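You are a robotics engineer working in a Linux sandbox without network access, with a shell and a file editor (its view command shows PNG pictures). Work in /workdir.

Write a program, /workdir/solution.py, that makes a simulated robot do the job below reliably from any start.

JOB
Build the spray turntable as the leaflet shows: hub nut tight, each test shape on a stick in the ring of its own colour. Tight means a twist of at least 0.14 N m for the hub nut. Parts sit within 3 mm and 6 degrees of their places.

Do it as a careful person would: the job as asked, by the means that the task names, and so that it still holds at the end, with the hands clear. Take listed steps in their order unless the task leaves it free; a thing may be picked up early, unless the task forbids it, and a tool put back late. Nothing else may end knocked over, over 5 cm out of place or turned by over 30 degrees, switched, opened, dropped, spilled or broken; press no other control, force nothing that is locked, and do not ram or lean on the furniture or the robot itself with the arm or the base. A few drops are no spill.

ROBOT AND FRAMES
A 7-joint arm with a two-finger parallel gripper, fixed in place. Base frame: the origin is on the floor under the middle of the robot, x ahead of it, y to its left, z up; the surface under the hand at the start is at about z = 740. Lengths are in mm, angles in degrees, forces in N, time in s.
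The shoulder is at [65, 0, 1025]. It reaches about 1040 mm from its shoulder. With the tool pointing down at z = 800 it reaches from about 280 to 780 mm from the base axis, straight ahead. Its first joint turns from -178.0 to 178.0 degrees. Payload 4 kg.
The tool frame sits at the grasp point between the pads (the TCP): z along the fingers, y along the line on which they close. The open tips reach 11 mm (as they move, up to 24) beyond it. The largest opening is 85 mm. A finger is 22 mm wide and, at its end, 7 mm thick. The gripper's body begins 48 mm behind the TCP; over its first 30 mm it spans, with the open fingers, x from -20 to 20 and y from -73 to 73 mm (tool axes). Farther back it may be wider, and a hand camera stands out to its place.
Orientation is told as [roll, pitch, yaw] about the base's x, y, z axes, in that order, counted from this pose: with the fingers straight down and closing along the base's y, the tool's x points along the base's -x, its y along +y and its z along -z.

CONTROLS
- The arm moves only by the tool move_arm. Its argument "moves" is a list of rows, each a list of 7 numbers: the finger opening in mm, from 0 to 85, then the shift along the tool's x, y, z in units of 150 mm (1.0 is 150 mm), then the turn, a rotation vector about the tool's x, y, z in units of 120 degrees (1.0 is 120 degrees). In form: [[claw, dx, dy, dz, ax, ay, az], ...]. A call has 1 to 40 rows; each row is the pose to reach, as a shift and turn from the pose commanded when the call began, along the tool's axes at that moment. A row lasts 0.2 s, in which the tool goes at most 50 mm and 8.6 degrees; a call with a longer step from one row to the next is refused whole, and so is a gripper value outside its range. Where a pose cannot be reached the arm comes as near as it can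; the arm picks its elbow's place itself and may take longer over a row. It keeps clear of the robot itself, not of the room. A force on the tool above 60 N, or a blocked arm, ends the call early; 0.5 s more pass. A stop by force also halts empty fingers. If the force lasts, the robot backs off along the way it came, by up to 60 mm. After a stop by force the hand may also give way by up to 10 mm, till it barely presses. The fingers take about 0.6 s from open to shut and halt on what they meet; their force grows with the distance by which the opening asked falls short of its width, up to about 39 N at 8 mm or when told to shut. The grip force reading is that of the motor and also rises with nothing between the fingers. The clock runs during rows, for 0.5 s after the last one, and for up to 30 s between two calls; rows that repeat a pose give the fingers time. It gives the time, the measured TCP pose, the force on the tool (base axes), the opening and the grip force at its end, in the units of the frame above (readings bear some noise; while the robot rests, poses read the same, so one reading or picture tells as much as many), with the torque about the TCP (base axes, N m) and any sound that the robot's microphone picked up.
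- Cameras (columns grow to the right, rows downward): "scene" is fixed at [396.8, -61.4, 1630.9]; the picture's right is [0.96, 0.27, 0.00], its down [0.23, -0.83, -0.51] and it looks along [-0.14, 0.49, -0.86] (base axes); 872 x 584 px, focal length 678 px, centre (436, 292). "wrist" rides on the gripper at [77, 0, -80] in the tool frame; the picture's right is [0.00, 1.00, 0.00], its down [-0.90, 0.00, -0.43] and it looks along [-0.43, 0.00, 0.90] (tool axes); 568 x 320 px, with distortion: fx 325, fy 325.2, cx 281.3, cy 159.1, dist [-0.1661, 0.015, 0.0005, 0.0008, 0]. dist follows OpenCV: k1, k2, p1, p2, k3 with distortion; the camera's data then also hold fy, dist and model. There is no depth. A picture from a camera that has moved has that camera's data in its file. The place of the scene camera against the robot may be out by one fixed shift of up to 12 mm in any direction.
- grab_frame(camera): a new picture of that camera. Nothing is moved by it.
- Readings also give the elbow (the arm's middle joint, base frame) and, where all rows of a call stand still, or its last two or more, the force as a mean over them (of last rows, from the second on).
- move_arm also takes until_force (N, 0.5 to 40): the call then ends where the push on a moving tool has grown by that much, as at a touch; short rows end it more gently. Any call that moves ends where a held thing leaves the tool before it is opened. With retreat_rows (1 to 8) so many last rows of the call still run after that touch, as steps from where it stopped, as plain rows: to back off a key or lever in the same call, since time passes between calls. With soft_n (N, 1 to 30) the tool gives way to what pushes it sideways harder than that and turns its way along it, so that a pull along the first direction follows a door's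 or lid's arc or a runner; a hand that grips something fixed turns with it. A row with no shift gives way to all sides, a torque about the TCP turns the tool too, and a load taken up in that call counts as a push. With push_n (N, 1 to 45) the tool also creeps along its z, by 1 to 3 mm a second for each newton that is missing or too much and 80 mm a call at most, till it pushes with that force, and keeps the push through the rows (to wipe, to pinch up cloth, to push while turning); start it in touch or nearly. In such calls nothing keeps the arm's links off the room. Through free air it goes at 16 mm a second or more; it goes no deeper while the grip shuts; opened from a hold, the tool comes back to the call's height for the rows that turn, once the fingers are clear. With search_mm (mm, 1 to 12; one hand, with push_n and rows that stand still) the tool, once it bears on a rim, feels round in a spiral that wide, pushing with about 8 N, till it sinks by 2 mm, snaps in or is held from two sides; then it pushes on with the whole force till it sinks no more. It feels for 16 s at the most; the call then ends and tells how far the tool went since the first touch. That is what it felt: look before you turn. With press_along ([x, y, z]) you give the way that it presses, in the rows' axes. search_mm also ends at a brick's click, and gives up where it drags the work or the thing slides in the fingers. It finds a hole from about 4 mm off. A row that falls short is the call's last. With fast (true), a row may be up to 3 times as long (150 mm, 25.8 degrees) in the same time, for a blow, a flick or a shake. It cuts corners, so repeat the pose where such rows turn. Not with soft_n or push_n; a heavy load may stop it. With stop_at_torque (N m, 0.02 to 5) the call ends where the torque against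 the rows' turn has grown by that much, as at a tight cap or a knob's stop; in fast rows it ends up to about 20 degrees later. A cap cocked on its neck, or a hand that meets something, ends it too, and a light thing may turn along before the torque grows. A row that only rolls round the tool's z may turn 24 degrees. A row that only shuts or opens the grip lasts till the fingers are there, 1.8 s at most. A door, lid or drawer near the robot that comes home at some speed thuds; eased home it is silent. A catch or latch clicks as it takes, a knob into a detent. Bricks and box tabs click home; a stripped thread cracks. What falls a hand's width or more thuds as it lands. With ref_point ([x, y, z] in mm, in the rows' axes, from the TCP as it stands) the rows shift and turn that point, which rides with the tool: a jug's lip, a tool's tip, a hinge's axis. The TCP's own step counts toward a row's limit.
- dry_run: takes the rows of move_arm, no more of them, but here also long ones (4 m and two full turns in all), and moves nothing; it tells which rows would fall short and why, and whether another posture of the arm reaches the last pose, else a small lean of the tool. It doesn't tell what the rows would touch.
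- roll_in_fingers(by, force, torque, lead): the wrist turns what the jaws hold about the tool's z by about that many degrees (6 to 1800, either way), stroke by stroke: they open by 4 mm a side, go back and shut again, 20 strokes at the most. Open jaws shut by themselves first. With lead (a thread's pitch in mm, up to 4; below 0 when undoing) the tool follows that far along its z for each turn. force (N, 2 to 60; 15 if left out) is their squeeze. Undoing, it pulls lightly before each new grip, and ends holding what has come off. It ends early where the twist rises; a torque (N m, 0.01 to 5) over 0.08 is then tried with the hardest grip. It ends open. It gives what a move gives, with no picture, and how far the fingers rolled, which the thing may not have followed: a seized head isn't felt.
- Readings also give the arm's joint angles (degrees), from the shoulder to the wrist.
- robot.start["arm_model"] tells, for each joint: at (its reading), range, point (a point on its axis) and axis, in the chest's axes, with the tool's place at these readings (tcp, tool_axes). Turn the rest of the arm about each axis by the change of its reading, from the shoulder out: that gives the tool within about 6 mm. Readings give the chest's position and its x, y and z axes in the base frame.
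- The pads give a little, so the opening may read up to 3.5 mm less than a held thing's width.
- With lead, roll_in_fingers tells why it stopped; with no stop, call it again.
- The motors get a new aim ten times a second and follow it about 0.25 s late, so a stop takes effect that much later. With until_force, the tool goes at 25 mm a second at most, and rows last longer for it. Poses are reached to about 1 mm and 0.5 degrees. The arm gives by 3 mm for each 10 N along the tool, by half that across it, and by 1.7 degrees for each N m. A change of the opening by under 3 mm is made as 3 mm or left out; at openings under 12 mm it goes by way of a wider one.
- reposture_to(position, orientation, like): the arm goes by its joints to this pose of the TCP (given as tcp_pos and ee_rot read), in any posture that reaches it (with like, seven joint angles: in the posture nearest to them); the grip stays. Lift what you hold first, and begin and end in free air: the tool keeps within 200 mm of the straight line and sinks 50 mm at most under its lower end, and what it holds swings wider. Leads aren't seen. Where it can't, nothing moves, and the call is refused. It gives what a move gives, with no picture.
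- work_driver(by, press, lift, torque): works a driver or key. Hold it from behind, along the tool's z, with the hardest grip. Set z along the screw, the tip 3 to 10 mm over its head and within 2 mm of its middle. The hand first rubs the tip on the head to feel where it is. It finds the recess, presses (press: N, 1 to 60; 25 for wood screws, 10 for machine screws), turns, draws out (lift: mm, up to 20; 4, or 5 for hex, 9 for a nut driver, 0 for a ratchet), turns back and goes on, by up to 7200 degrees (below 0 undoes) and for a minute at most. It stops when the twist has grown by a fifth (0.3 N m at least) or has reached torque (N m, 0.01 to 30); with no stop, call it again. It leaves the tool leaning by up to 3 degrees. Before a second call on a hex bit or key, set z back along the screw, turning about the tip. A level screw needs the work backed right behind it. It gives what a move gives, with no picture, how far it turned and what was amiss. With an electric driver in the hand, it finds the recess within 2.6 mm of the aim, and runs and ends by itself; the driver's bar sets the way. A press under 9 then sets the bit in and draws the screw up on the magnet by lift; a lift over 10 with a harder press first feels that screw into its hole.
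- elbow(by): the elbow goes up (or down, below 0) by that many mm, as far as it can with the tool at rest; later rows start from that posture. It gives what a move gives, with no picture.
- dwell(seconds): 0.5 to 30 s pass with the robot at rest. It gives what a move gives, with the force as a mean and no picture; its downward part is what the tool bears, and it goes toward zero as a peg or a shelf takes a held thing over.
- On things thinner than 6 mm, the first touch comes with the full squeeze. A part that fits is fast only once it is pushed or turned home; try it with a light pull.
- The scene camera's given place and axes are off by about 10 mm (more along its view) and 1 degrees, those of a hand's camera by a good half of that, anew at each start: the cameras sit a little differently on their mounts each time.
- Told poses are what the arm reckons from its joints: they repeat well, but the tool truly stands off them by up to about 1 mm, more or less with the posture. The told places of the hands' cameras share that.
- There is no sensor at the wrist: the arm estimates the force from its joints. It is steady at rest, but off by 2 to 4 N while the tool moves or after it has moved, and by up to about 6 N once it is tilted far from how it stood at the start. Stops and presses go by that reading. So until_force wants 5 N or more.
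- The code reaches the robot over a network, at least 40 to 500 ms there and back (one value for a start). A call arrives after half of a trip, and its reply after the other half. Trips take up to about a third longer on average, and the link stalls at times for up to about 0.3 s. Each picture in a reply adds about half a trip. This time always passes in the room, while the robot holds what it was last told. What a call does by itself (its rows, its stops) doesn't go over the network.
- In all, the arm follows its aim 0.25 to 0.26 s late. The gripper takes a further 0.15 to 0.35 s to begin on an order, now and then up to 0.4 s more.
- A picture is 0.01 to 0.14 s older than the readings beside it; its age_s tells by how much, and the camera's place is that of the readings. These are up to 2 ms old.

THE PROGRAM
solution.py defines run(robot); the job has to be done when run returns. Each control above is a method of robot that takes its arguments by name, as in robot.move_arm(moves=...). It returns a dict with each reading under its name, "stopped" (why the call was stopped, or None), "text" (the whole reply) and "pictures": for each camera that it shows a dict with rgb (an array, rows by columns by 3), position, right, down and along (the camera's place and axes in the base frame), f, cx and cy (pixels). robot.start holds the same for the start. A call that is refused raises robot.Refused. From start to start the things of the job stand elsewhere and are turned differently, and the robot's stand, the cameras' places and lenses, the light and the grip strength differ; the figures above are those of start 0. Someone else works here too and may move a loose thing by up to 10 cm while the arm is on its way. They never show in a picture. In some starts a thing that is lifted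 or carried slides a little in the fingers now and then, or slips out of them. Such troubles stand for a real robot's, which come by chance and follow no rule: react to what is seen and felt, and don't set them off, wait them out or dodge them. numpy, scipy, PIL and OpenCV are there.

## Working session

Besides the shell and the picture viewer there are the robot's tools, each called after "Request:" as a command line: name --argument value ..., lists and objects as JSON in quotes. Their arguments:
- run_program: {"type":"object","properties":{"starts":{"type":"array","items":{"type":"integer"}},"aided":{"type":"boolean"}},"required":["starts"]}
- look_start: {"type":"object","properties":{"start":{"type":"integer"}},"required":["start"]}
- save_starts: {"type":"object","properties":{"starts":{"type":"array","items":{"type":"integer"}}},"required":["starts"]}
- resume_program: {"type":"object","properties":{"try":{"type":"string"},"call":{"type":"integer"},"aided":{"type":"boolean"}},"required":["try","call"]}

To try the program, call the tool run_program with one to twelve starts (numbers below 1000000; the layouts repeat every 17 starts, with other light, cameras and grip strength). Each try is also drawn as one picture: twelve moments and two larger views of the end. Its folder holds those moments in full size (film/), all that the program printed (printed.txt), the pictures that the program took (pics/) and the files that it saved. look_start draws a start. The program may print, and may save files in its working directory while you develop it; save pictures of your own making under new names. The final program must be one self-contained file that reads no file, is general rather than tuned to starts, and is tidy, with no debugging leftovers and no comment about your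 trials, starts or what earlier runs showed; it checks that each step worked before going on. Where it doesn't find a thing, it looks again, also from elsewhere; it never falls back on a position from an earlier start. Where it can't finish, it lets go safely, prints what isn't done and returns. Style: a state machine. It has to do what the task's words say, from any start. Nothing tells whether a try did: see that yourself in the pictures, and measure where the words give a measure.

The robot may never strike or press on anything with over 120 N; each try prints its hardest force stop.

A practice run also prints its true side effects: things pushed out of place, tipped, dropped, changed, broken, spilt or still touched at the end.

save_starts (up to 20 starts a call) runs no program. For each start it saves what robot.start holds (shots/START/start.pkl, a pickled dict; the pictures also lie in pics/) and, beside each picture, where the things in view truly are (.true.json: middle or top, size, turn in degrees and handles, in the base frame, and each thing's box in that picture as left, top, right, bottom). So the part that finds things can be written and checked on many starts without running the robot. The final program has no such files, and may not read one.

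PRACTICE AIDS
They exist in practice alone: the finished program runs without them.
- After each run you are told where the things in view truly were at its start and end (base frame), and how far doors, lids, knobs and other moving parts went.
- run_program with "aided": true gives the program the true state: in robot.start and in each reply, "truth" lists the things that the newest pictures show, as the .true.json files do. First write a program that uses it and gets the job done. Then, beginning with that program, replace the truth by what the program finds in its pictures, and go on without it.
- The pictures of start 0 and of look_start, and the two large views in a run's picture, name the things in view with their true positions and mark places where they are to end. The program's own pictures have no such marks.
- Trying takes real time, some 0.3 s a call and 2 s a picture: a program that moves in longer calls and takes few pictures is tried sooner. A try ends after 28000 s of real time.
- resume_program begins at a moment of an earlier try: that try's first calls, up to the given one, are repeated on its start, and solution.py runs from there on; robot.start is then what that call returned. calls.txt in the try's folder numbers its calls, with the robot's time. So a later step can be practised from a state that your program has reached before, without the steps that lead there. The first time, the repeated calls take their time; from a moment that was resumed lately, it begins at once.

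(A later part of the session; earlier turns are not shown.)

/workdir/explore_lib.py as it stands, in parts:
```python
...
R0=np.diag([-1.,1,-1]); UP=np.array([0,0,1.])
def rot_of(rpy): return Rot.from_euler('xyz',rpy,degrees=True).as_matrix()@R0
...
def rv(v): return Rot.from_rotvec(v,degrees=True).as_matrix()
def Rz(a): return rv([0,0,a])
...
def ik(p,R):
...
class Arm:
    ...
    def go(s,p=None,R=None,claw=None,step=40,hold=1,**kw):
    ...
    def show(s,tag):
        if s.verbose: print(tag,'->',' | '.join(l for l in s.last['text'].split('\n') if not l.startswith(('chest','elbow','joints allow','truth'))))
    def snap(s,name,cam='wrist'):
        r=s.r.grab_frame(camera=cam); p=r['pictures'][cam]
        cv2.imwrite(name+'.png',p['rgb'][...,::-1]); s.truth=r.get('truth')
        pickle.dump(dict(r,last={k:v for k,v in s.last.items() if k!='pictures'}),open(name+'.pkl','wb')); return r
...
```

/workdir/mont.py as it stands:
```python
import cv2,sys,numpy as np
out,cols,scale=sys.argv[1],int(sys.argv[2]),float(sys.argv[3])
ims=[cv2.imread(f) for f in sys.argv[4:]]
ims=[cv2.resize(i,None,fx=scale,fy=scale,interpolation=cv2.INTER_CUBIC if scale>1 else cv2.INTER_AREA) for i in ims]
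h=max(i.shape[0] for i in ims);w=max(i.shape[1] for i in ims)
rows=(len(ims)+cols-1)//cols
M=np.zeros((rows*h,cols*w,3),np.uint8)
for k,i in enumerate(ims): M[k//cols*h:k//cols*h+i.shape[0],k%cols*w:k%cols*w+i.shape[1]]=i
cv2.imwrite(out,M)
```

Request:
run_program --starts '[11]' --aided true

```text
start 11: the program ran to its end; ended at 252 s after 153 calls; force stops 0; side effects: none; picture: runs/006_start11/film.png
truly, at the start (base frame, mm): thrust bearing middle [319.0, 439.0, 751.0], turned 2.0 degrees; platter middle [535.0, 539.0, 764.0], turned -97.0 degrees; washer middle [380.0, 585.0, 755.0], turned -90.0 degrees; holding stick middle [588.0, 163.0, 785.0], turned -90.0 degrees; test shape middle [650.0, 199.0, 763.0], turned 33.0 degrees; holding stick middle [588.0, 108.0, 785.0], turned -90.0 degrees; test shape middle [401.0, 219.0, 763.0], turned 88.0 degrees; holding stick middle [588.0, 53.0, 785.0], turned -90.0 degrees; test shape middle [473.0, -67.0, 763.0], turned 67.0 degrees; holding stick middle [588.0, -2.0, 785.0], turned -90.0 degrees; test shape middle [424.0, 65.0, 763.0], turned -75.0 degrees; hub nut middle [364.0, 715.0, 754.0], turned 98.0 degrees; turntable foot middle [508.0, 350.0, 786.0], turned -90.0 degrees; turntable board middle [498.0, 350.0, 750.0], turned -90.0 degrees; turntable leaflet middle [810.0, 310.0, 873.0], turned -90.0 degrees
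truly, at the end (base frame, mm): thrust bearing middle [319.0, 439.0, 751.0], turned 2.0 degrees; platter middle [535.0, 539.0, 764.0], turned -97.0 degrees; washer middle [380.0, 585.0, 755.0], turned -90.0 degrees; holding stick middle [588.0, 163.0, 785.0], turned -90.0 degrees; test shape middle [650.0, 199.0, 763.0], turned 33.0 degrees; holding stick middle [588.0, 108.0, 785.0], turned -90.0 degrees; test shape middle [401.0, 219.0, 763.0], turned 88.0 degrees; holding stick middle [588.0, 53.0, 785.0], turned -90.0 degrees; test shape middle [473.0, -67.0, 763.0], turned 67.0 degrees; holding stick middle [588.0, -2.0, 785.0], turned -90.0 degrees; test shape middle [424.0, 65.0, 763.0], turned -75.0 degrees; hub nut middle [364.0, 715.0, 754.0], turned 98.0 degrees; turntable foot middle [508.0, 350.0, 786.0], turned -90.0 degrees; turntable board middle [498.0, 350.0, 750.0], turned -90.0 degrees; turntable leaflet middle [810.0, 310.0, 873.0], turned -90.0 degrees
.59  38.06   0.   126.89 -72.    41.97 -22.85]
go [401.  193.4 923.7] [ -0.  -39.5  90. ]  -> t: 232.3 | tcp_pos: [400.5, 193.5, 924.2] | ee_rot: [0.0, -39.2, 90.1] | wrist_force: [-0.9, 0.8, -0.1] | torque: [0.1, -0.26, -0.29] | width: 85.2 | grasp_force: 0.1 | joint angles: [15.3, 21.9, 20.4, 122.6, -58.5, 58.3, -43.9]
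skip car 150 -120 65 [   6.53   35.69    0.    146.9  -128.95   41.09    3.17]
go [414.6 235.2 925.8] [   0.   -34.5 -130. ]  -> t: 239.2 | tcp_pos: [414.5, 235.7, 926.0] | ee_rot: [0.2, -34.6, -130.3] | wrist_force: [0.6, 0.4, -1.0] | torque: [0.01, 0.21, 0.15] | width: 85.2 | grasp_force: 0.1 | joint angles: [39.0, 47.3, 1.6, 66.9, 5.9, 99.7, 11.4]
go [414.6 235.2 815.8] [   0.   -34.5 -130. ]  -> t: 240.9 | tcp_pos: [414.3, 235.2, 815.5] | ee_rot: [-0.3, -34.3, -129.7] | wrist_force: [-1.2, 1.3, 0.9] | mean force: [-1.04, 1.06, 0.19] | torque: [0.18, -0.17, 0.09] | width: 85.2 | grasp_force: 0.0 | joint angles: [38.7, 55.3, 1.0, 72.5, 5.8, 85.9, 10.2]
   ik [38.33 55.53  0.   72.14  6.59 86.3   9.23]
go [414.6 235.2 925.8] [   0.   -34.5 -130. ]  -> t: 242.5 | tcp_pos: [414.5, 235.3, 926.9] | ee_rot: [0.0, -34.5, -130.1] | wrist_force: [-0.3, 1.3, -1.8] | torque: [-0.1, 0.07, 0.19] | width: 85.2 | grasp_force: 0.1 | joint angles: [38.6, 47.2, 0.9, 66.9, 6.3, 99.7, 11.2]
go [421.8 215.3 925.8] [  0.  -34.5 170. ]  -> t: 245.7 | tcp_pos: [421.7, 215.5, 925.0] | ee_rot: [0.4, -34.4, 169.8] | wrist_force: [-1.8, 1.5, 0.9] | torque: [-0.05, -0.3, 0.08] | width: 85.2 | grasp_force: 0.0 | joint angles: [24.8, 43.5, 10.5, 75.3, -20.8, 94.1, -20.5]
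go [421.8 215.3 815.8] [  0.  -34.5 170. ]  -> t: 247.3 | tcp_pos: [421.0, 215.5, 814.7] | ee_rot: [-0.1, -34.6, 170.2] | wrist_force: [-0.9, 2.1, 0.7] | mean force: [-0.72, 1.96, 0.18] | torque: [-0.08, -0.2, 0.2] | width: 85.2 | grasp_force: 0.0 | joint angles: [24.0, 52.4, 9.1, 80.3, -22.1, 80.9, -16.1]
   ik [ 19.08  52.29   0.    79.96 -16.28  79.18 -21.49]
go [421.8 215.3 925.8] [  0.  -34.5 170. ]  -> t: 248.9 | tcp_pos: [421.6, 215.3, 926.6] | ee_rot: [-0.1, -34.5, 170.1] | wrist_force: [-0.1, 1.2, -0.5] | torque: [0.09, -0.13, 0.03] | width: 85.2 | grasp_force: 0.1 | joint angles: [24.6, 43.4, 10.5, 75.3, -21.1, 94.2, -20.2]
go [ 400.  300. 1000.] [   0.    0. -140.]  -> t: 251.9 | tcp_pos: [400.9, 299.9, 999.8] | ee_rot: [0.1, 0.0, -140.3] | wrist_force: [0.3, 1.1, -0.3] | torque: [-0.07, -0.01, 0.02] | width: 85.2 | grasp_force: 0.1 | joint angles: [42.3, 22.0, 1.5, 87.6, -0.5, 70.4, -0.9]
```

```bash
cd /workdir; cat > vis.py <<'E'
import pickle,glob,numpy as np,cv2
from explore_lib import *
def load(f):
    d=pickle.load(open(f,'rb')); return d
E
python3 - <<'E'
from vis import *
fs=sorted(glob.glob('runs/006_start11/*.pkl'))
print(load(fs[0]).keys(), load(fs[0])['text'])
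for f in fs:
    d=load(f); w=d['pictures']['wrist']; l=d['last']; R=rot_of(l['ee_rot']); j=l['joint angles']
    q=ik(np.array(l['tcp_pos']),R)
    print(f[-10:-4],R.T@(w['position']-l['tcp_pos']),R.T@w['right']*100,R.T@w['along']*100,np.array(j),q[6])
E
cd runs/006_start11; python3 ../../mont.py ../../v/a.png 4 0.75 car*.png
```

```text
dict_keys(['stopped', 'text', 'taken', 'truth', 'pictures', 'last']) taken
/car00 [ 77.69  -0.88 -79.53] [ -0.02 100.    -0.1 ] [-43.1    0.08  90.24] [ 79.9  32.9  38.3 138.4  12.8  -2.9 -62.3] -148.16484467029883
/car01 [ 77.23   0.72 -79.81] [ -0.04 100.     0.03] [-43.1   -0.05  90.24] [-11.8  36.3 -27.7 124.7 -27.   19.7 104.8] 132.66788841895453
/car02 [ 76.39  -1.   -80.32] [  0.04 100.    -0.05] [-43.06   0.07  90.26] [  66.9   48.9   30.8   91.9   -4.5   61.7 -128.9] -149.77232635254498
/car03 [ 77.47  -0.72 -80.03] [ -0.04 100.    -0.02] [-43.08  -0.    90.24] [ 31.6  35.6   3.4 104.6  -8.4  48.5 -22.7] -25.174365726950125
/car04 [ 78.03  -0.07 -80.29] [  0.04 100.     0.05] [-43.12  -0.03  90.23] [ 31.6  36.4  -3.  103.1   4.4  50.3   7.7] 9.62168989833556
/car05 [ 77.66   0.98 -80.02] [ -0.06 100.     0.05] [-43.09  -0.07  90.24] [ 30.3  35.2 -10.9 106.7  18.8  46.4  36.5] 44.28898043712677
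/car06 [ 76.93   1.15 -79.95] [ -0.01 100.     0.14] [-42.96  -0.13  90.31] [ 27.2  33.  -17.  113.2  30.4  38.9  69. ] 82.15888416410867
/car07 [ 76.03   0.96 -79.81] [  0.06 100.     0.11] [-42.91  -0.06  90.32] [ 18.9  31.4 -24.4 119.4  40.   29.9 105.9] 129.94366109506586
/car08 [ 77.23  -1.17 -79.96] [  0.01 100.     0.01] [-43.04   0.    90.26] [ 30.9  33.1   7.  110.4 -19.6  41.8 -54.5] -59.90096922103143
/car09 [ 76.41  -0.67 -80.02] [  0.03 100.     0.01] [-43.02   0.01  90.28] [ 36.9  30.3  14.6 117.6 -31.1  32.7 -88.4] -101.35391070950644
/car10 [ 76.19  -0.27 -79.66] [ -0.01 100.    -0.05] [-43.04   0.03  90.26] [  43.4   29.3   19.5  121.   -33.3   27.1 -117.7] -138.51777368274256
/car11 [ 76.39   0.66 -79.81] [  0.02 100.01  -0.  ] [-42.9    0.02  90.33] [ 61.5  39.4  -5.7 122.8  67.1  47.6  24. ] 25.901266238657307
/car12 [ 76.92   1.06 -80.37] [ -0.01 100.     0.23] [-42.94  -0.2   90.31] [ 58.2  46.2  -3.9 101.4  40.8  63.3  29.7] 31.6946501281921
/car13 [ 77.56   0.86 -80.27] [  0.06 100.     0.12] [-43.1   -0.09  90.23] [52.2 53.3  0.1 82.1 23.3 78.7 26.2] 25.981506215335713
/car14 [ 76.28  -0.44 -79.7 ] [ -0.06 100.     0.  ] [-42.91  -0.03  90.33] [ 11.1  38.7  16.3 127.7 -76.6  51.7 -18.5] -22.21847063665563
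/car15 [ 77.57   0.15 -80.64] [ 0.06 99.99  0.02] [-43.03   0.01  90.26] [38.7 55.3  1.  72.5  5.8 85.9 10.2] 9.527968954743587
/car16 [ 77.45  -0.88 -80.52] [ -0.1 100.    0. ] [-43.13  -0.04  90.22] [ 24.   52.4   9.1  80.3 -22.1  80.9 -16.1] -21.28324187426254
foot00 [ 76.11  -0.66 -80.03] [  0.05 100.    -0.04] [-42.93   0.06  90.33] [  60.8   47.    46.7   77.5  -34.5   69.9 -111.5] -136.65899767906575
foot01 [ 77.    -0.91 -79.9 ] [  0.03 100.01  -0.16] [-43.01   0.16  90.27] [ 53.9  45.9  34.9  73.3 -26.   68.9 -68.1] -86.47497564514045
foot02 [ 77.96  -0.8  -79.94] [ -0.01 100.    -0.07] [-43.13   0.06  90.22] [ 48.5  45.6  23.4  69.8 -17.9  68.2 -24.7] -36.882433235937285
foot03 [ 78.12   0.28 -80.3 ] [ -0.07 100.01  -0.03] [-43.09  -0.    90.25] [44.5 45.  12.1 69.  -9.  66.9 18. ] 11.70063091385687
foot04 [ 77.55   0.96 -80.26] [  0.02 100.     0.15] [-43.04  -0.12  90.27] [39.8 43.7  0.7 71.  -0.7 65.3 61.1] 60.521913578612086
foot05 [ 76.45   1.08 -79.93] [  0.01 100.     0.14] [-43.03  -0.12  90.27] [ 32.6  42.8 -12.7  74.2   9.3  64.  103.9] 110.5944628600695
foot06 [ 75.89   0.4  -79.9 ] [  0.05 100.     0.02] [-42.89  -0.    90.34] [ 26.7  42.9 -22.1  76.3  16.4  63.9 139.2] 151.11945056313078
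foot07 [ 77.89   0.04 -79.29] [ -0.03 100.    -0.02] [-43.09   0.    90.24] [ 43.2  27.1   8.8 111.6 -20.5  17.   22.1] 8.381614949965623
foot08 [ 77.27   1.04 -79.81] [ -0.   100.     0.05] [-43.07  -0.05  90.25] [ 11.1  46.8 -18.8  74.5 -13.1  63.5 101.9] 111.72298898506381
foot09 [ 77.02  -1.15 -80.17] [  0.07 100.01  -0.08] [-43.01   0.1   90.28] [ 78.6  49.6  45.5  79.   -8.9  59.8 -81.5] -109.04638052322154
foot10 [ 76.81   0.87 -80.06] [ -0.06 100.     0.05] [-42.94  -0.06  90.31] [62.8 51.7  4.6 66.1 25.2 74.7 60.7] 58.541638439567656
foot11 [ 76.17   0.47 -79.53] [ -0.   100.     0.01] [-42.91  -0.03  90.32] [ 59.   30.8   1.  110.9  50.2  32.   80.1] 79.16989965778517
foot12 [ 75.98  -0.7  -79.55] [ -0.04 100.    -0.06] [-43.06   0.04  90.26] [ 35.5  36.3  26.6  98.5 -51.2  54.1 -70.9] -84.33222765340003
plat00 [ 77.69  -0.3  -79.5 ] [  0.02 100.    -0.04] [-43.17   0.04  90.2 ] [ 74.   54.2  31.5  62.2  -4.7  53.6 -55.1] -73.27083372570488
plat01 [ 78.18   0.24 -79.52] [ -0.06 100.     0.1 ] [-43.04  -0.12  90.27] [53.7 43.2  7.2 80.3 -5.6 31.5 -0.8] -8.214603882735547
plat02 [ 77.49   1.1  -79.66] [ -0.02 100.     0.12] [-43.08  -0.11  90.25] [ 27.   55.4 -22.9  58.4  -4.3  56.   63.7] 75.703031793924
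plat03 [ 76.13   0.3  -79.59] [  0.06 100.     0.04] [-43.06  -0.01  90.25] [57.9 47.3 -9.5 79.3 46.  44.6 95.4] 100.99871657173543
plat04 [ 76.03  -0.65 -79.52] [-0.09 99.99  0.01] [-42.98  -0.05  90.3 ] [ 47.9  45.2  21.   85.4 -56.9  43.3 -95. ] -107.57267718545356
```

View /workdir/v/a.png

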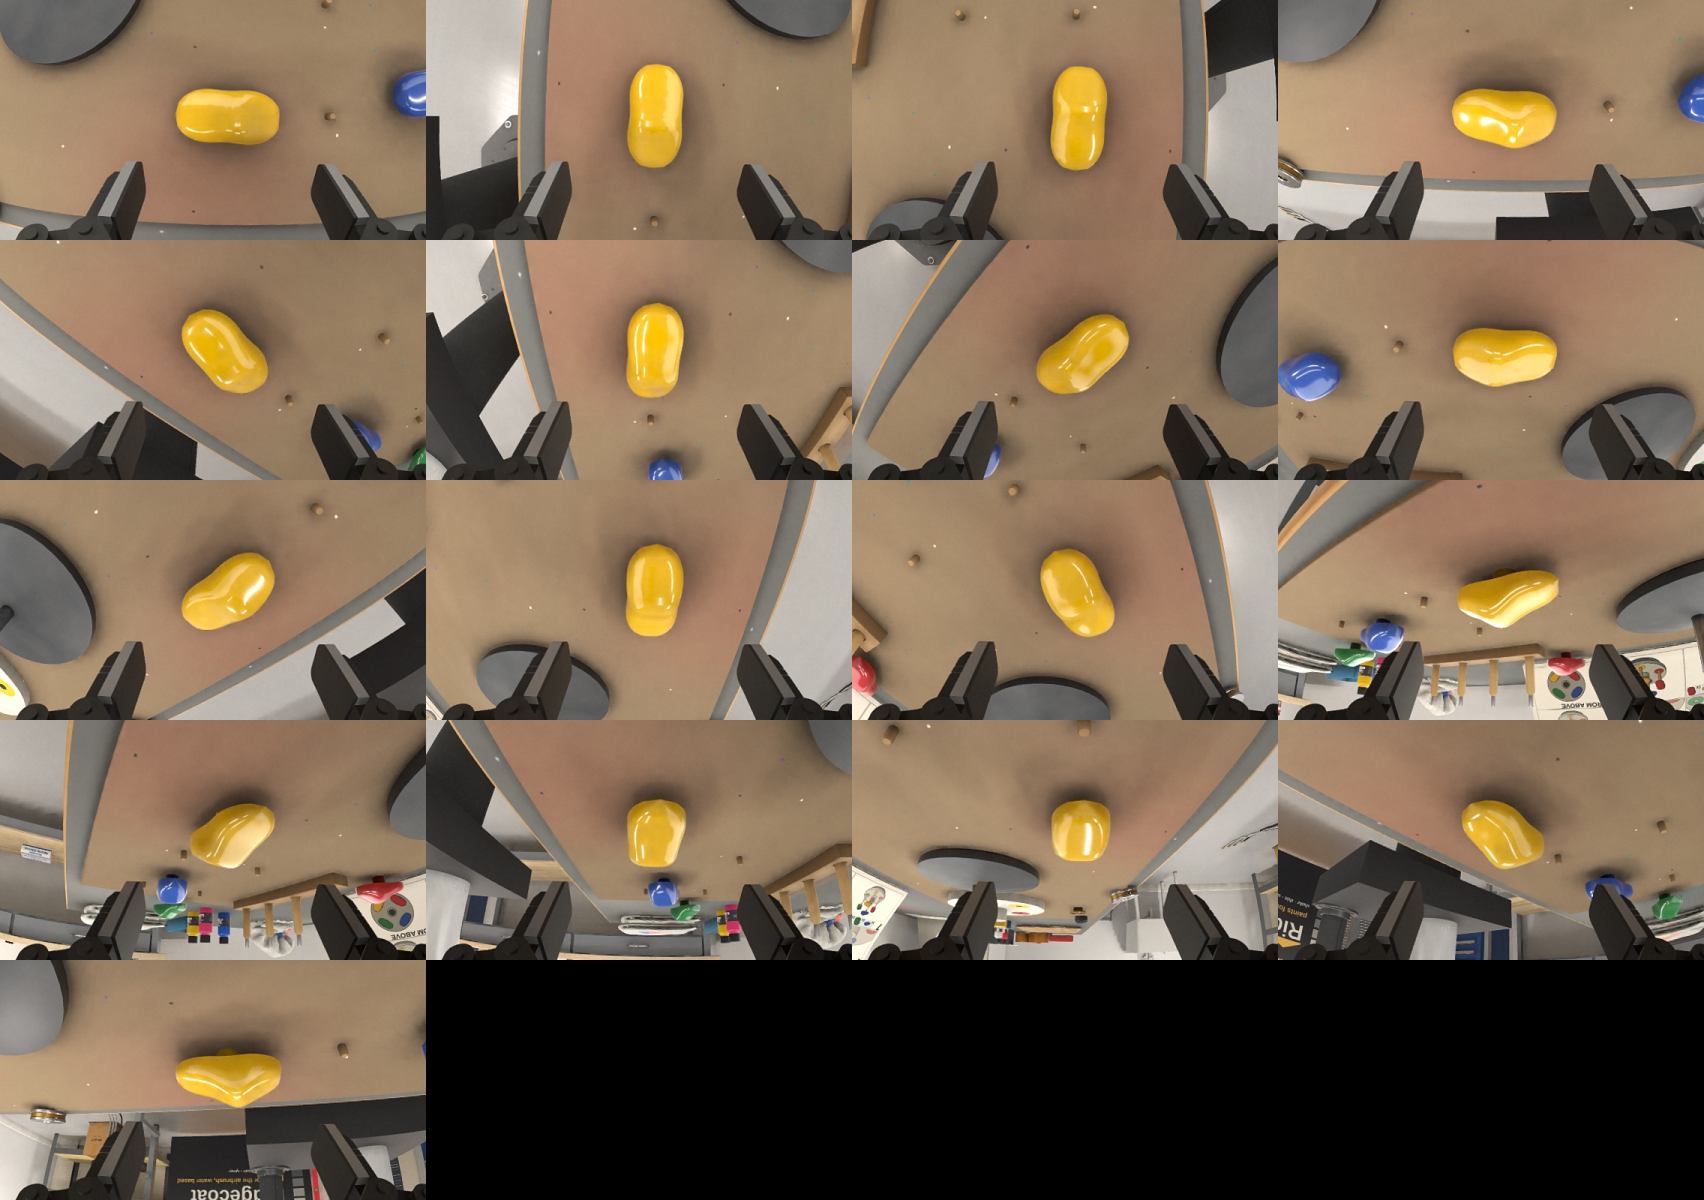

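```bash
cd /workdir; python3 - <<'E'
import cv2,numpy as np
r='runs/006_start11/'
def crop(n,x,y,w,h,s): return cv2.resize(cv2.imread(r+n+'.png')[y:y+h,x:x+w],None,fx=s,fy=s,interpolation=cv2.INTER_CUBIC)
a=np.hstack([crop('foot03',170,40,230,230,2),crop('foot07',170,40,230,230,2),crop('foot11',170,40,230,230,2)])
b=np.hstack([crop('plat01',170,40,230,230,2),crop('plat04',170,40,230,230,2),crop('car16',200,90,153,153,3)[:460,:460] if 0 else cv2.resize(crop('car16',220,90,160,160,3),(460,460))])
cv2.imwrite('v/a.png',np.vstack([a,b]))
E
```

```text
(no output)
```

View /workdir/v/a.png

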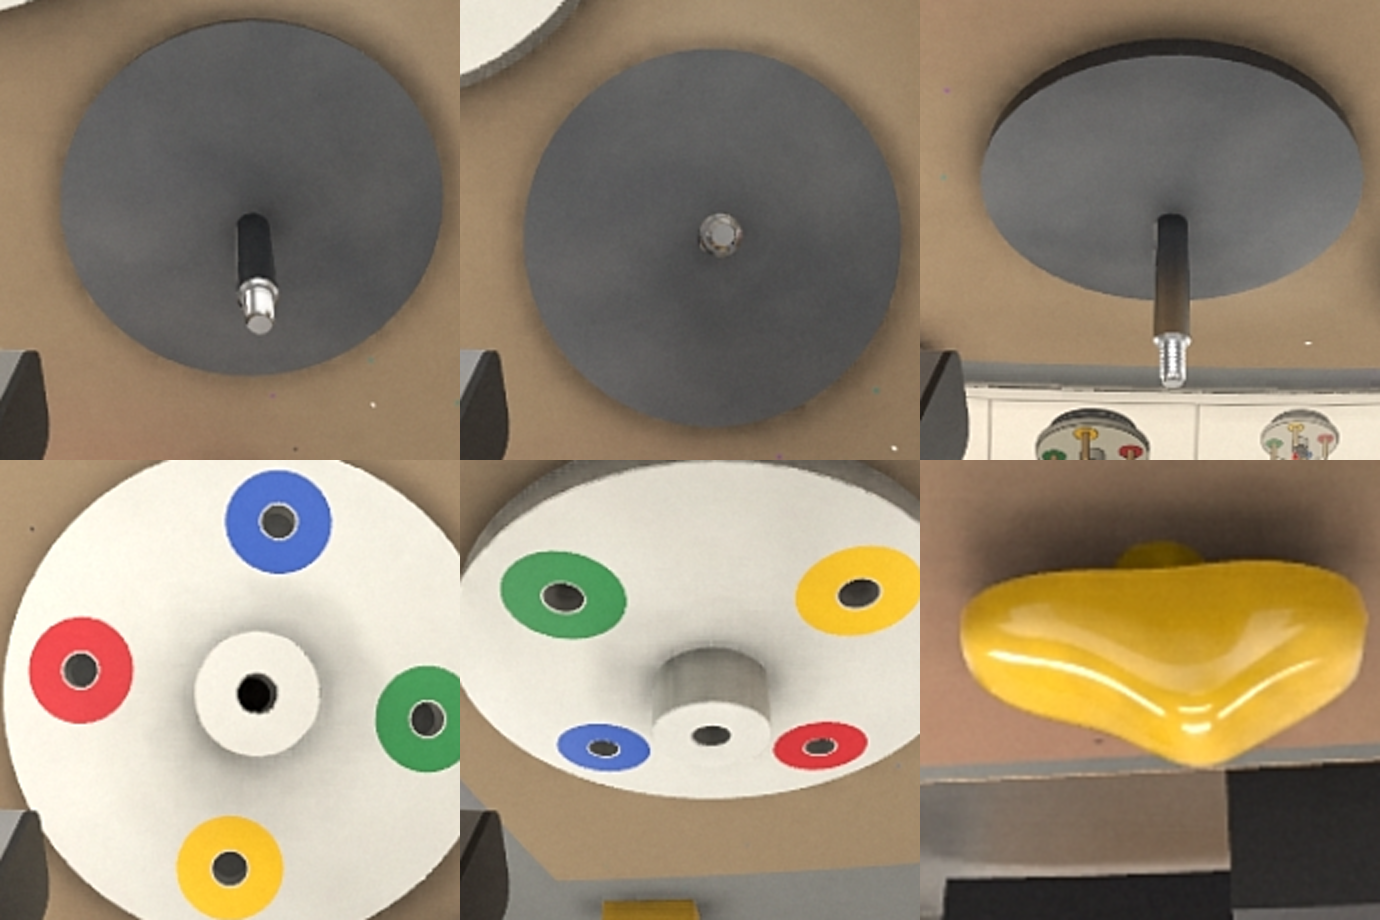

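```bash
cd /workdir; cat > vis.py <<'E'
import pickle,glob,numpy as np,cv2
from explore_lib import *
from scipy.optimize import least_squares
from scipy.ndimage import map_coordinates
def load(f): return pickle.load(open(f,'rb'))
MOUNT=np.array([[0,1,0],[-0.9027,0,-0.4303],[-0.4303,0,0.9027]]).T
class View:
    def __init__(s,d,cam='wrist',src='cam'):
        p=d['pictures'][cam]; s.rgb=p['rgb'].astype(np.float32); s.d=d
        s.K=np.array([[p['f'],0,p['cx']],[0,p.get('fy',p['f']),p['cy']],[0,0,1]]); s.dist=np.array(p.get('dist',[0]*5),float)
        s.R0=Rot.from_matrix(np.array([p['right'],p['down'],p['along']]).T).as_matrix(); s.c0=np.array(p['position'],float)
        if src=='tcp': s.c0=np.array(d['last']['tcp_pos'])+s.R0@MOUNT.T@np.array([77,0,-80.])
        s.fix(np.zeros(6))
    def fix(s,x): s.R=s.R0@rv(x[3:6]); s.c=s.c0+s.R0@x[:3]
    def proj(s,P):
        q=(P-s.c)@s.R; x=q[...,0]/q[...,2]; y=q[...,1]/q[...,2]; k1,k2,p1,p2,k3=s.dist; r=x*x+y*y; g=1+r*(k1+r*(k2+r*k3))
        return np.stack([s.K[0,0]*(x*g+2*p1*x*y+p2*(r+2*x*x))+s.K[0,2],s.K[1,1]*(y*g+p1*(r+2*y*y)+2*p2*x*y)+s.K[1,2]],-1)
    def rays(s,uv):
        n=cv2.undistortPointsIter(np.asarray(uv,float).reshape(-1,1,2),s.K,s.dist,None,None,(3,40,1e-9))[:,0]
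        d=np.c_[n,np.ones(len(n))]@s.R.T; return d/np.linalg.norm(d,axis=1,keepdims=True)
    def onz(s,uv,z):
        d=s.rays(uv); return s.c+d*((z-s.c[2])/d[:,2])[:,None]
def search(ch,uv,n,L):
    """strongest fall of ch along n"""
    t=np.arange(-L-1.5,L+1.51,0.25); P=uv[:,None]+n[:,None]*t[None,:,None]
    v=map_coordinates(ch,[P[...,1],P[...,0]],order=1,mode='nearest')
    from scipy.ndimage import gaussian_filter1d
    g=-gaussian_filter1d(v,3,axis=1,order=1,mode='nearest')[:,5:-5]*4; t=t[5:-5]
    k=np.clip(g.argmax(1),1,len(t)-2); i=np.arange(len(k)); a,b,c=g[i,k-1],g[i,k],g[i,k+1]
    off=t[k]+0.25*np.clip(0.5*(a-c)/np.minimum(a-2*b+c,-1e-6),-1,1)
    ok=(b>=a)&(b>=c)&(uv[:,0]>L)&(uv[:,0]<ch.shape[1]-L)&(uv[:,1]>L)&(uv[:,1]<ch.shape[0]-L)
    return uv+n*off[:,None],b*ok
def circle(c,r,n=72):
    a=np.arange(n)*2*np.pi/n; u=np.c_[np.cos(a),np.sin(a),0*a]; return c+r*u,u
def normals(v,P,u):
    T=np.cross(UP,u); uv=v.proj(P); t=v.proj(P+0.1*T)-uv; n=np.c_[t[:,1],-t[:,0]]; n/=np.linalg.norm(n,axis=1,keepdims=True)
    return uv,n*np.sign(((v.proj(P+0.1*u)-uv)*n).sum(1))[:,None]
E
cat > v/t.py <<'E'
import sys; sys.path.insert(0,'.')
from vis import *
for src in ('cam','tcp'):
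    V=[View(load(f),src=src) for f in sorted(glob.glob('runs/006_start11/foot*.pkl'))]
    x=np.r_[np.zeros(6),508,350,756,70,10]
    def model(v,x):
        v.fix(x[:6]); P,u=circle(x[6:9],x[9]); near=((v.c-P)*u).sum(1)>0; P[near,2]-=x[10]; return P,u,near
    for L in (14,10,6,3,2,2):
        obs=[]
        for v in V:
            P,u,near=model(v,x); uv,n=normals(v,P,u); ch=-(v.rgb[...,0]*1.5-v.rgb[...,2]*1.0)
            e,w=search(ch,uv,n,L); m=w>4; obs.append((m,e[m],n[m],near))
        def res(x,sep=False):
            out=[]
            for v,(m,e,n,near) in zip(V,obs):
                v.fix(x[:6]); P,u=circle(x[6:9],x[9]); P[near,2]-=x[10]
                out.append(((v.proj(P[m])-e)*n).sum(1))
            return out if sep else np.concatenate(out)
        r=least_squares(res,x,loss='cauchy',f_scale=max(.3,L/8)); x=r.x
    print(src,x,'rms',[round(float(np.median(abs(a))*1.48),2) for a in res(x,True)])
    print(np.sqrt(np.diag(np.linalg.inv(r.jac.T@r.jac)))*.2)
E
python3 v/t.py
```

```text
cam [ -9.78   3.32   0.73   0.52  -0.06  -1.32 508.55 350.48 755.89  68.83   6.79] rms [0.3, 0.25, 0.21, 0.27, 0.13, 0.2, 0.21, 0.18, 0.14, 0.27, 0.2, 0.23, 0.2]
[0.27 0.23 2.19 0.05 0.06 0.05 0.01 0.01 0.16 0.69 0.12]
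tcp [-10.65   3.21  -1.95   0.48   0.11  -1.46 507.81 349.82 755.57  69.74   6.97] rms [0.27, 0.2, 0.22, 0.26, 0.21, 0.2, 0.19, 0.2, 0.16, 0.17, 0.24, 0.24, 0.36]
[0.28 0.25 2.21 0.05 0.06 0.05 0.01 0.01 0.16 0.69 0.12]
```

```bash
cd /workdir; cat > v/t.py <<'E'
import sys; sys.path.insert(0,'.')
from vis import *
fs=sorted(glob.glob('runs/006_start11/foot*.pkl'))+sorted(glob.glob('runs/006_start11/plat*.pkl'))
v=View(load(fs[-4])); v.fix(np.array([-10,3.3,0,.5,0,-1.4]))
print(v.onz([[170+139,40+31],[170+40,40+105],[170+115,40+204],[170+213,40+130]],760)-[535,539,0])
for src in ('cam','tcp'):
  for intr in (0,1):
    V=[View(load(f),src=src) for f in fs]
    x=np.r_[-10,3.3,0,.5,0,-1.4,535,539,760,-97+45,62,18,508,350,756,70,7,0,0,0,0]
    K0=V[0].K.copy(); d0=V[0].dist.copy()
    def model(v,x,near=None):
        v.fix(x[:6]); v.K=K0+intr*np.array([[x[17],0,x[18]],[0,x[17],x[19]],[0,0,0]]); v.dist=d0+intr*np.array([x[20]/100,0,0,0,0])
        Ps,us=[],[]
        for k in range(4):
            P,u=circle(x[6:9]+Rz(x[9]+90*k)@[x[10],0,0],x[11],24); Ps.append(P);us.append(u)
        P,u=circle(x[12:15],x[15]); near=((v.c-P)*u).sum(1)>0 if near is None else near; P[near,2]-=x[16]
        return np.vstack(Ps+[P]),np.vstack(us+[u]),near
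    for L in (6,4,3,2,2):
        obs=[]
        for v in V:
            P,u,near=model(v,x); uv,n=normals(v,P,u)
            e,w=search(-v.rgb.min(2),uv[:96],n[:96],L); e2,w2=search(-(v.rgb[...,0]*1.5-v.rgb[...,2]),uv[96:],n[96:],L)
            m=np.r_[w>25,w2>4]&(np.abs((P-v.c)@v.R[:,:2]).max(1)<1.1*((P-v.c)@v.R[:,2])); e=np.vstack([e,e2]); obs.append((m,e[m],n[m],near))
        def res(x,sep=False):
            out=[((v.proj(model(v,x,near)[0][m])-e)*n).sum(1) for v,(m,e,n,near) in zip(V,obs)]
            return out if sep else np.concatenate(out+[x[17:]*.01])
        r=least_squares(res,x,loss='cauchy',f_scale=max(.3,L/8)); x=r.x
    print(src,x,'\n cost',r.cost,len(r.fun),'rms',[round(float(np.median(abs(a))*1.48),2) for a in res(x,True)])
E
python3 v/t.py
```

```text
[[ 48.41  37.89 760.  ]
 [-37.15  48.49 760.  ]
 [-47.39 -37.25 760.  ]
 [ 37.64 -47.84 760.  ]]
cam [ -9.24   2.14  -3.51   0.24  -0.23  -1.1  535.53 539.46 760.25 -52.28  61.98  18.8  508.54 350.47 755.97  70.06   7.52   0.     0.     0.     0.  ] 
 cost 35.65428076355079 2129 rms [0.15, 0.25, 0.22, 0.22, 0.2, 0.12, 0.15, 0.33, 0.22, 0.37, 0.18, 0.17, 0.21, 0.18, 0.39, 0.19, 0.33, 0.13]
cam [ -9.2    2.23  -2.32   0.47  -0.23  -1.11 535.52 539.45 760.38 -52.28  61.97  18.8  508.54 350.47 755.99  70.09   7.43  -1.79   0.09  -1.17   0.16] 
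 cost 34.50951702673474 2128 rms [0.17, 0.23, 0.19, 0.22, 0.2, 0.12, 0.15, 0.33, 0.17, 0.33, 0.19, 0.16, 0.19, 0.17, 0.41, 0.17, 0.28, 0.13]
tcp [ -9.07   2.07  -3.31   0.24  -0.27  -1.14 534.71 538.92 760.   -52.27  62.02  18.81 507.82 349.84 755.69  70.1    7.59   0.     0.     0.     0.  ] 
 cost 36.7637359702405 2131 rms [0.15, 0.16, 0.19, 0.25, 0.16, 0.26, 0.18, 0.29, 0.28, 0.16, 0.32, 0.2, 0.3, 0.35, 0.12, 0.28, 0.35, 0.18]
tcp [ -9.26   2.11  -2.52   0.43  -0.42  -1.13 534.69 538.9  760.11 -52.26  62.01  18.81 507.82 349.84 755.72  70.12   7.53  -1.23  -1.13  -1.08   0.12] 
 cost 35.22773320819718 2130 rms [0.14, 0.18, 0.19, 0.24, 0.17, 0.23, 0.15, 0.28, 0.24, 0.16, 0.31, 0.22, 0.28, 0.28, 0.12, 0.26, 0.28, 0.22]
```

```bash
cd /workdir; cat >> explore_lib.py <<'E'
def ext(w): 
    s=np.sin(np.radians(-5.3))+w/2/57.15; return 11+57.15*(np.sqrt(1-s*s)-0.7593)
def settle(a,p,R=None):
    a.go(p,R); 
    v=a.verbose; a.verbose=False
    for i in range(3):
        if np.linalg.norm(a.p-p)<0.35: break
        a.go(p,R)
    a.verbose=v; a.show('settled %d'%i)
def tr(a,*names):
    r=a.r.grab_frame(camera='scene')
    for t in (r['truth']['things'] if isinstance(r['truth'],dict) else r['truth']):
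        if t['name'] in names: print('   TRUTH',t['name'],t['centre'],t['yaw'],t['tilt'],t['foot_top_z'])
E
cat explore_lib.py > solution.py; cat >> solution.py <<'E'
def run(robot):
    a=Arm(robot)
    R=rot_of([0,0,-120])
    F=np.array([288.5,500.6,0])
    a.go([190,480,900],R)
    for w in (85,68,42,12,0):
        a.go([190,480,790],claw=w,hold=5); a.snap(f'fing{w}'); a.go([190,480,740],until_force=6); a.go([190,480,790])
    B=np.array([255,366,0.])
    a.go(B+[0,0,850],claw=60); settle(a,B+[0,0,780]); a.snap('b0'); settle(a,B+[0,0,746+1.5+ext(42)]); a.go(claw=30,hold=4); a.snap('b1')
    a.go(B+[0,0,870]); a.snap('b2'); a.go(F+[0,0,870]); settle(a,F+[0,0,830+24]); a.snap('b3'); tr(a,'thrust bearing')
    a.go(F+[0,0,770],until_force=8); a.snap('b4'); tr(a,'thrust bearing')
    a.go(a.p,claw=60,hold=3); a.go(F+[0,0,900]); a.snap('b5'); tr(a,'thrust bearing','turntable foot')
    P=np.array([144,712,0.])
    a.go(P+[0,0,850],claw=60); settle(a,P+[0,0,762+ext(40)]); a.go(claw=25,hold=4); a.snap('p1')
    a.go(P+[0,0,850]);a.go([170,660,890]); a.snap('p2');tr(a,'platter'); a.go(F+[0,0,890]); settle(a,F+[0,0,830+39]); a.snap('p3'); tr(a,'platter')
    a.go(F+[0,0,790],until_force=10); a.snap('p4'); tr(a,'platter')
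    a.go(a.p,claw=60,hold=3); a.go(F+[0,0,900]); a.snap('p5'); tr(a,'thrust bearing','turntable foot','platter')
E
```

```text
(no output)
```

Request:
run_program --starts '[9]' --aided true

```text
start 9: the program ran to its end; ended at 69 s after 65 calls; force stops 0; side effects: none; picture: runs/007_start9/film.png
truly, at the start (base frame, mm): thrust bearing middle [255.0, 366.0, 752.0], turned 149.0 degrees; platter middle [144.0, 712.0, 764.0], turned 138.0 degrees; washer middle [32.0, 576.0, 755.0], turned -45.0 degrees; holding stick middle [478.0, 425.0, 785.0], turned -45.0 degrees; test shape middle [634.0, 364.0, 763.0], turned -52.0 degrees; holding stick middle [517.0, 386.0, 785.0], turned -45.0 degrees; test shape middle [453.0, 489.0, 763.0], turned 29.0 degrees; holding stick middle [555.0, 347.0, 785.0], turned -45.0 degrees; test shape middle [402.0, 389.0, 763.0], turned -28.0 degrees; holding stick middle [594.0, 308.0, 785.0], turned -45.0 degrees; test shape middle [580.0, 110.0, 754.0], turned -169.0 degrees; hub nut middle [-100.0, 640.0, 754.0], turned 158.0 degrees; ink middle [695.0, 207.0, 777.0], turned -45.0 degrees; thinner middle [748.0, 161.0, 777.0], turned -45.0 degrees
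truly, at the end (base frame, mm): platter middle [289.0, 501.0, 793.0], turned 138.0 degrees; washer middle [32.0, 576.0, 755.0], turned -45.0 degrees; holding stick middle [478.0, 425.0, 785.0], turned -45.0 degrees; holding stick middle [517.0, 386.0, 785.0], turned -45.0 degrees; test shape middle [453.0, 489.0, 763.0], turned 29.0 degrees; test shape middle [402.0, 389.0, 763.0], turned -28.0 degrees; holding stick middle [594.0, 308.0, 785.0], turned -45.0 degrees; test shape middle [580.0, 110.0, 754.0], turned -169.0 degrees; hub nut middle [-100.0, 640.0, 754.0], turned 158.0 degrees; turntable foot middle [289.0, 501.0, 786.0], turned -45.0 degrees; turntable board middle [281.0, 494.0, 750.0], turned -45.0 degrees; turntable leaflet middle [575.0, 677.0, 873.0], turned -47.0 degrees
4] | width: 39.2 | grasp_force: 44.0 | joint angles: [82.6, 73.9, -5.2, 13.0, 4.9, 93.2, -23.9]
go [170. 660. 890.] [   0.    0. -120.]  -> t: 59.1 | tcp_pos: [169.9, 659.4, 890.2] | ee_rot: [0.0, -0.1, -120.1] | wrist_force: [0.8, 0.5, -4.3] | torque: [-0.06, -0.05, 0.0] | width: 39.2 | grasp_force: 44.0 | joint angles: [78.6, 58.5, -6.1, 40.0, 5.2, 81.7, -22.6]
   TRUTH platter [170.0, 660.0, 870.0] 138.0 0 [852.0, 888.0]
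go [288.5 500.6 890. ] [   0.    0. -120.]  -> t: 61.2 | tcp_pos: [288.3, 500.9, 889.5] | ee_rot: [-0.1, -0.1, -120.1] | wrist_force: [-0.3, 0.6, -4.5] | torque: [0.03, -0.15, -0.16] | width: 39.2 | grasp_force: 44.0 | joint angles: [61.1, 40.8, -7.7, 77.1, 5.6, 62.6, -9.6]
go [288.5 500.6 869. ] [   0.    0. -120.]  -> t: 62.2 | tcp_pos: [288.7, 500.6, 869.2] | ee_rot: [-0.1, -0.1, -120.1] | wrist_force: [1.8, 1.3, -3.1] | torque: [-0.02, 0.06, -0.12] | width: 39.2 | grasp_force: 44.5 | joint angles: [61.0, 42.2, -7.6, 78.6, 5.8, 59.7, -9.7]
settled 0 -> t: 62.2 | tcp_pos: [288.7, 500.6, 869.2] | ee_rot: [-0.1, -0.1, -120.1] | wrist_force: [1.8, 1.3, -3.1] | torque: [-0.02, 0.06, -0.12] | width: 39.2 | grasp_force: 44.5 | joint angles: [61.0, 42.2, -7.6, 78.6, 5.8, 59.7, -9.7]
   TRUTH platter [288.0, 501.0, 849.0] 138.0 0 [831.0, 867.0]
go [288.5 500.6 790. ] [   0.    0. -120.] {'until_force': 10} -> t: 65.7 | tcp_pos: [288.5, 500.4, 813.6] | ee_rot: [0.4, 0.3, -120.1] | wrist_force: [-1.0, -1.5, -2.5] | torque: [0.31, -0.37, -0.22] | width: 39.2 | grasp_force: 43.9 | joint angles: [61.7, 46.2, -6.9, 82.2, 6.9, 51.6, -10.8] | stopped in row 2: the force on the tool changed by as much as was asked; the commanded pose now lies on the row's line, as far along as the tool got
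   TRUTH platter [288.0, 501.0, 793.0] 138.0 1 [774.0, 813.0]
go [288.5 500.4 813.6] [   0.    0. -120.]  -> t: 67.3 | tcp_pos: [288.8, 501.2, 813.0] | ee_rot: [-0.1, 0.0, -119.7] | wrist_force: [-0.1, -2.0, 0.0] | mean force: [-0.53, -1.24, -1.01] | torque: [0.27, -0.31, -0.08] | width: 60.8 | grasp_force: 0.0 | joint angles: [61.2, 46.6, -7.3, 81.7, 6.7, 52.2, -10.0]
go [288.5 500.6 900. ] [   0.    0. -120.]  -> t: 68.7 | tcp_pos: [288.5, 500.9, 901.3] | ee_rot: [-0.1, 0.0, -120.2] | wrist_force: [1.6, -2.1, -0.8] | torque: [0.28, -0.03, -0.04] | width: 60.8 | grasp_force: 0.0 | joint angles: [60.8, 40.1, -8.1, 76.2, 5.7, 64.1, -9.7]
   TRUTH platter [289.0, 501.0, 793.0] 138.0 2 [771.0, 815.0]
   TRUTH turntable foot [289.0, 501.0, 786.0] -45.0 0 [746.0, 826.0]
```

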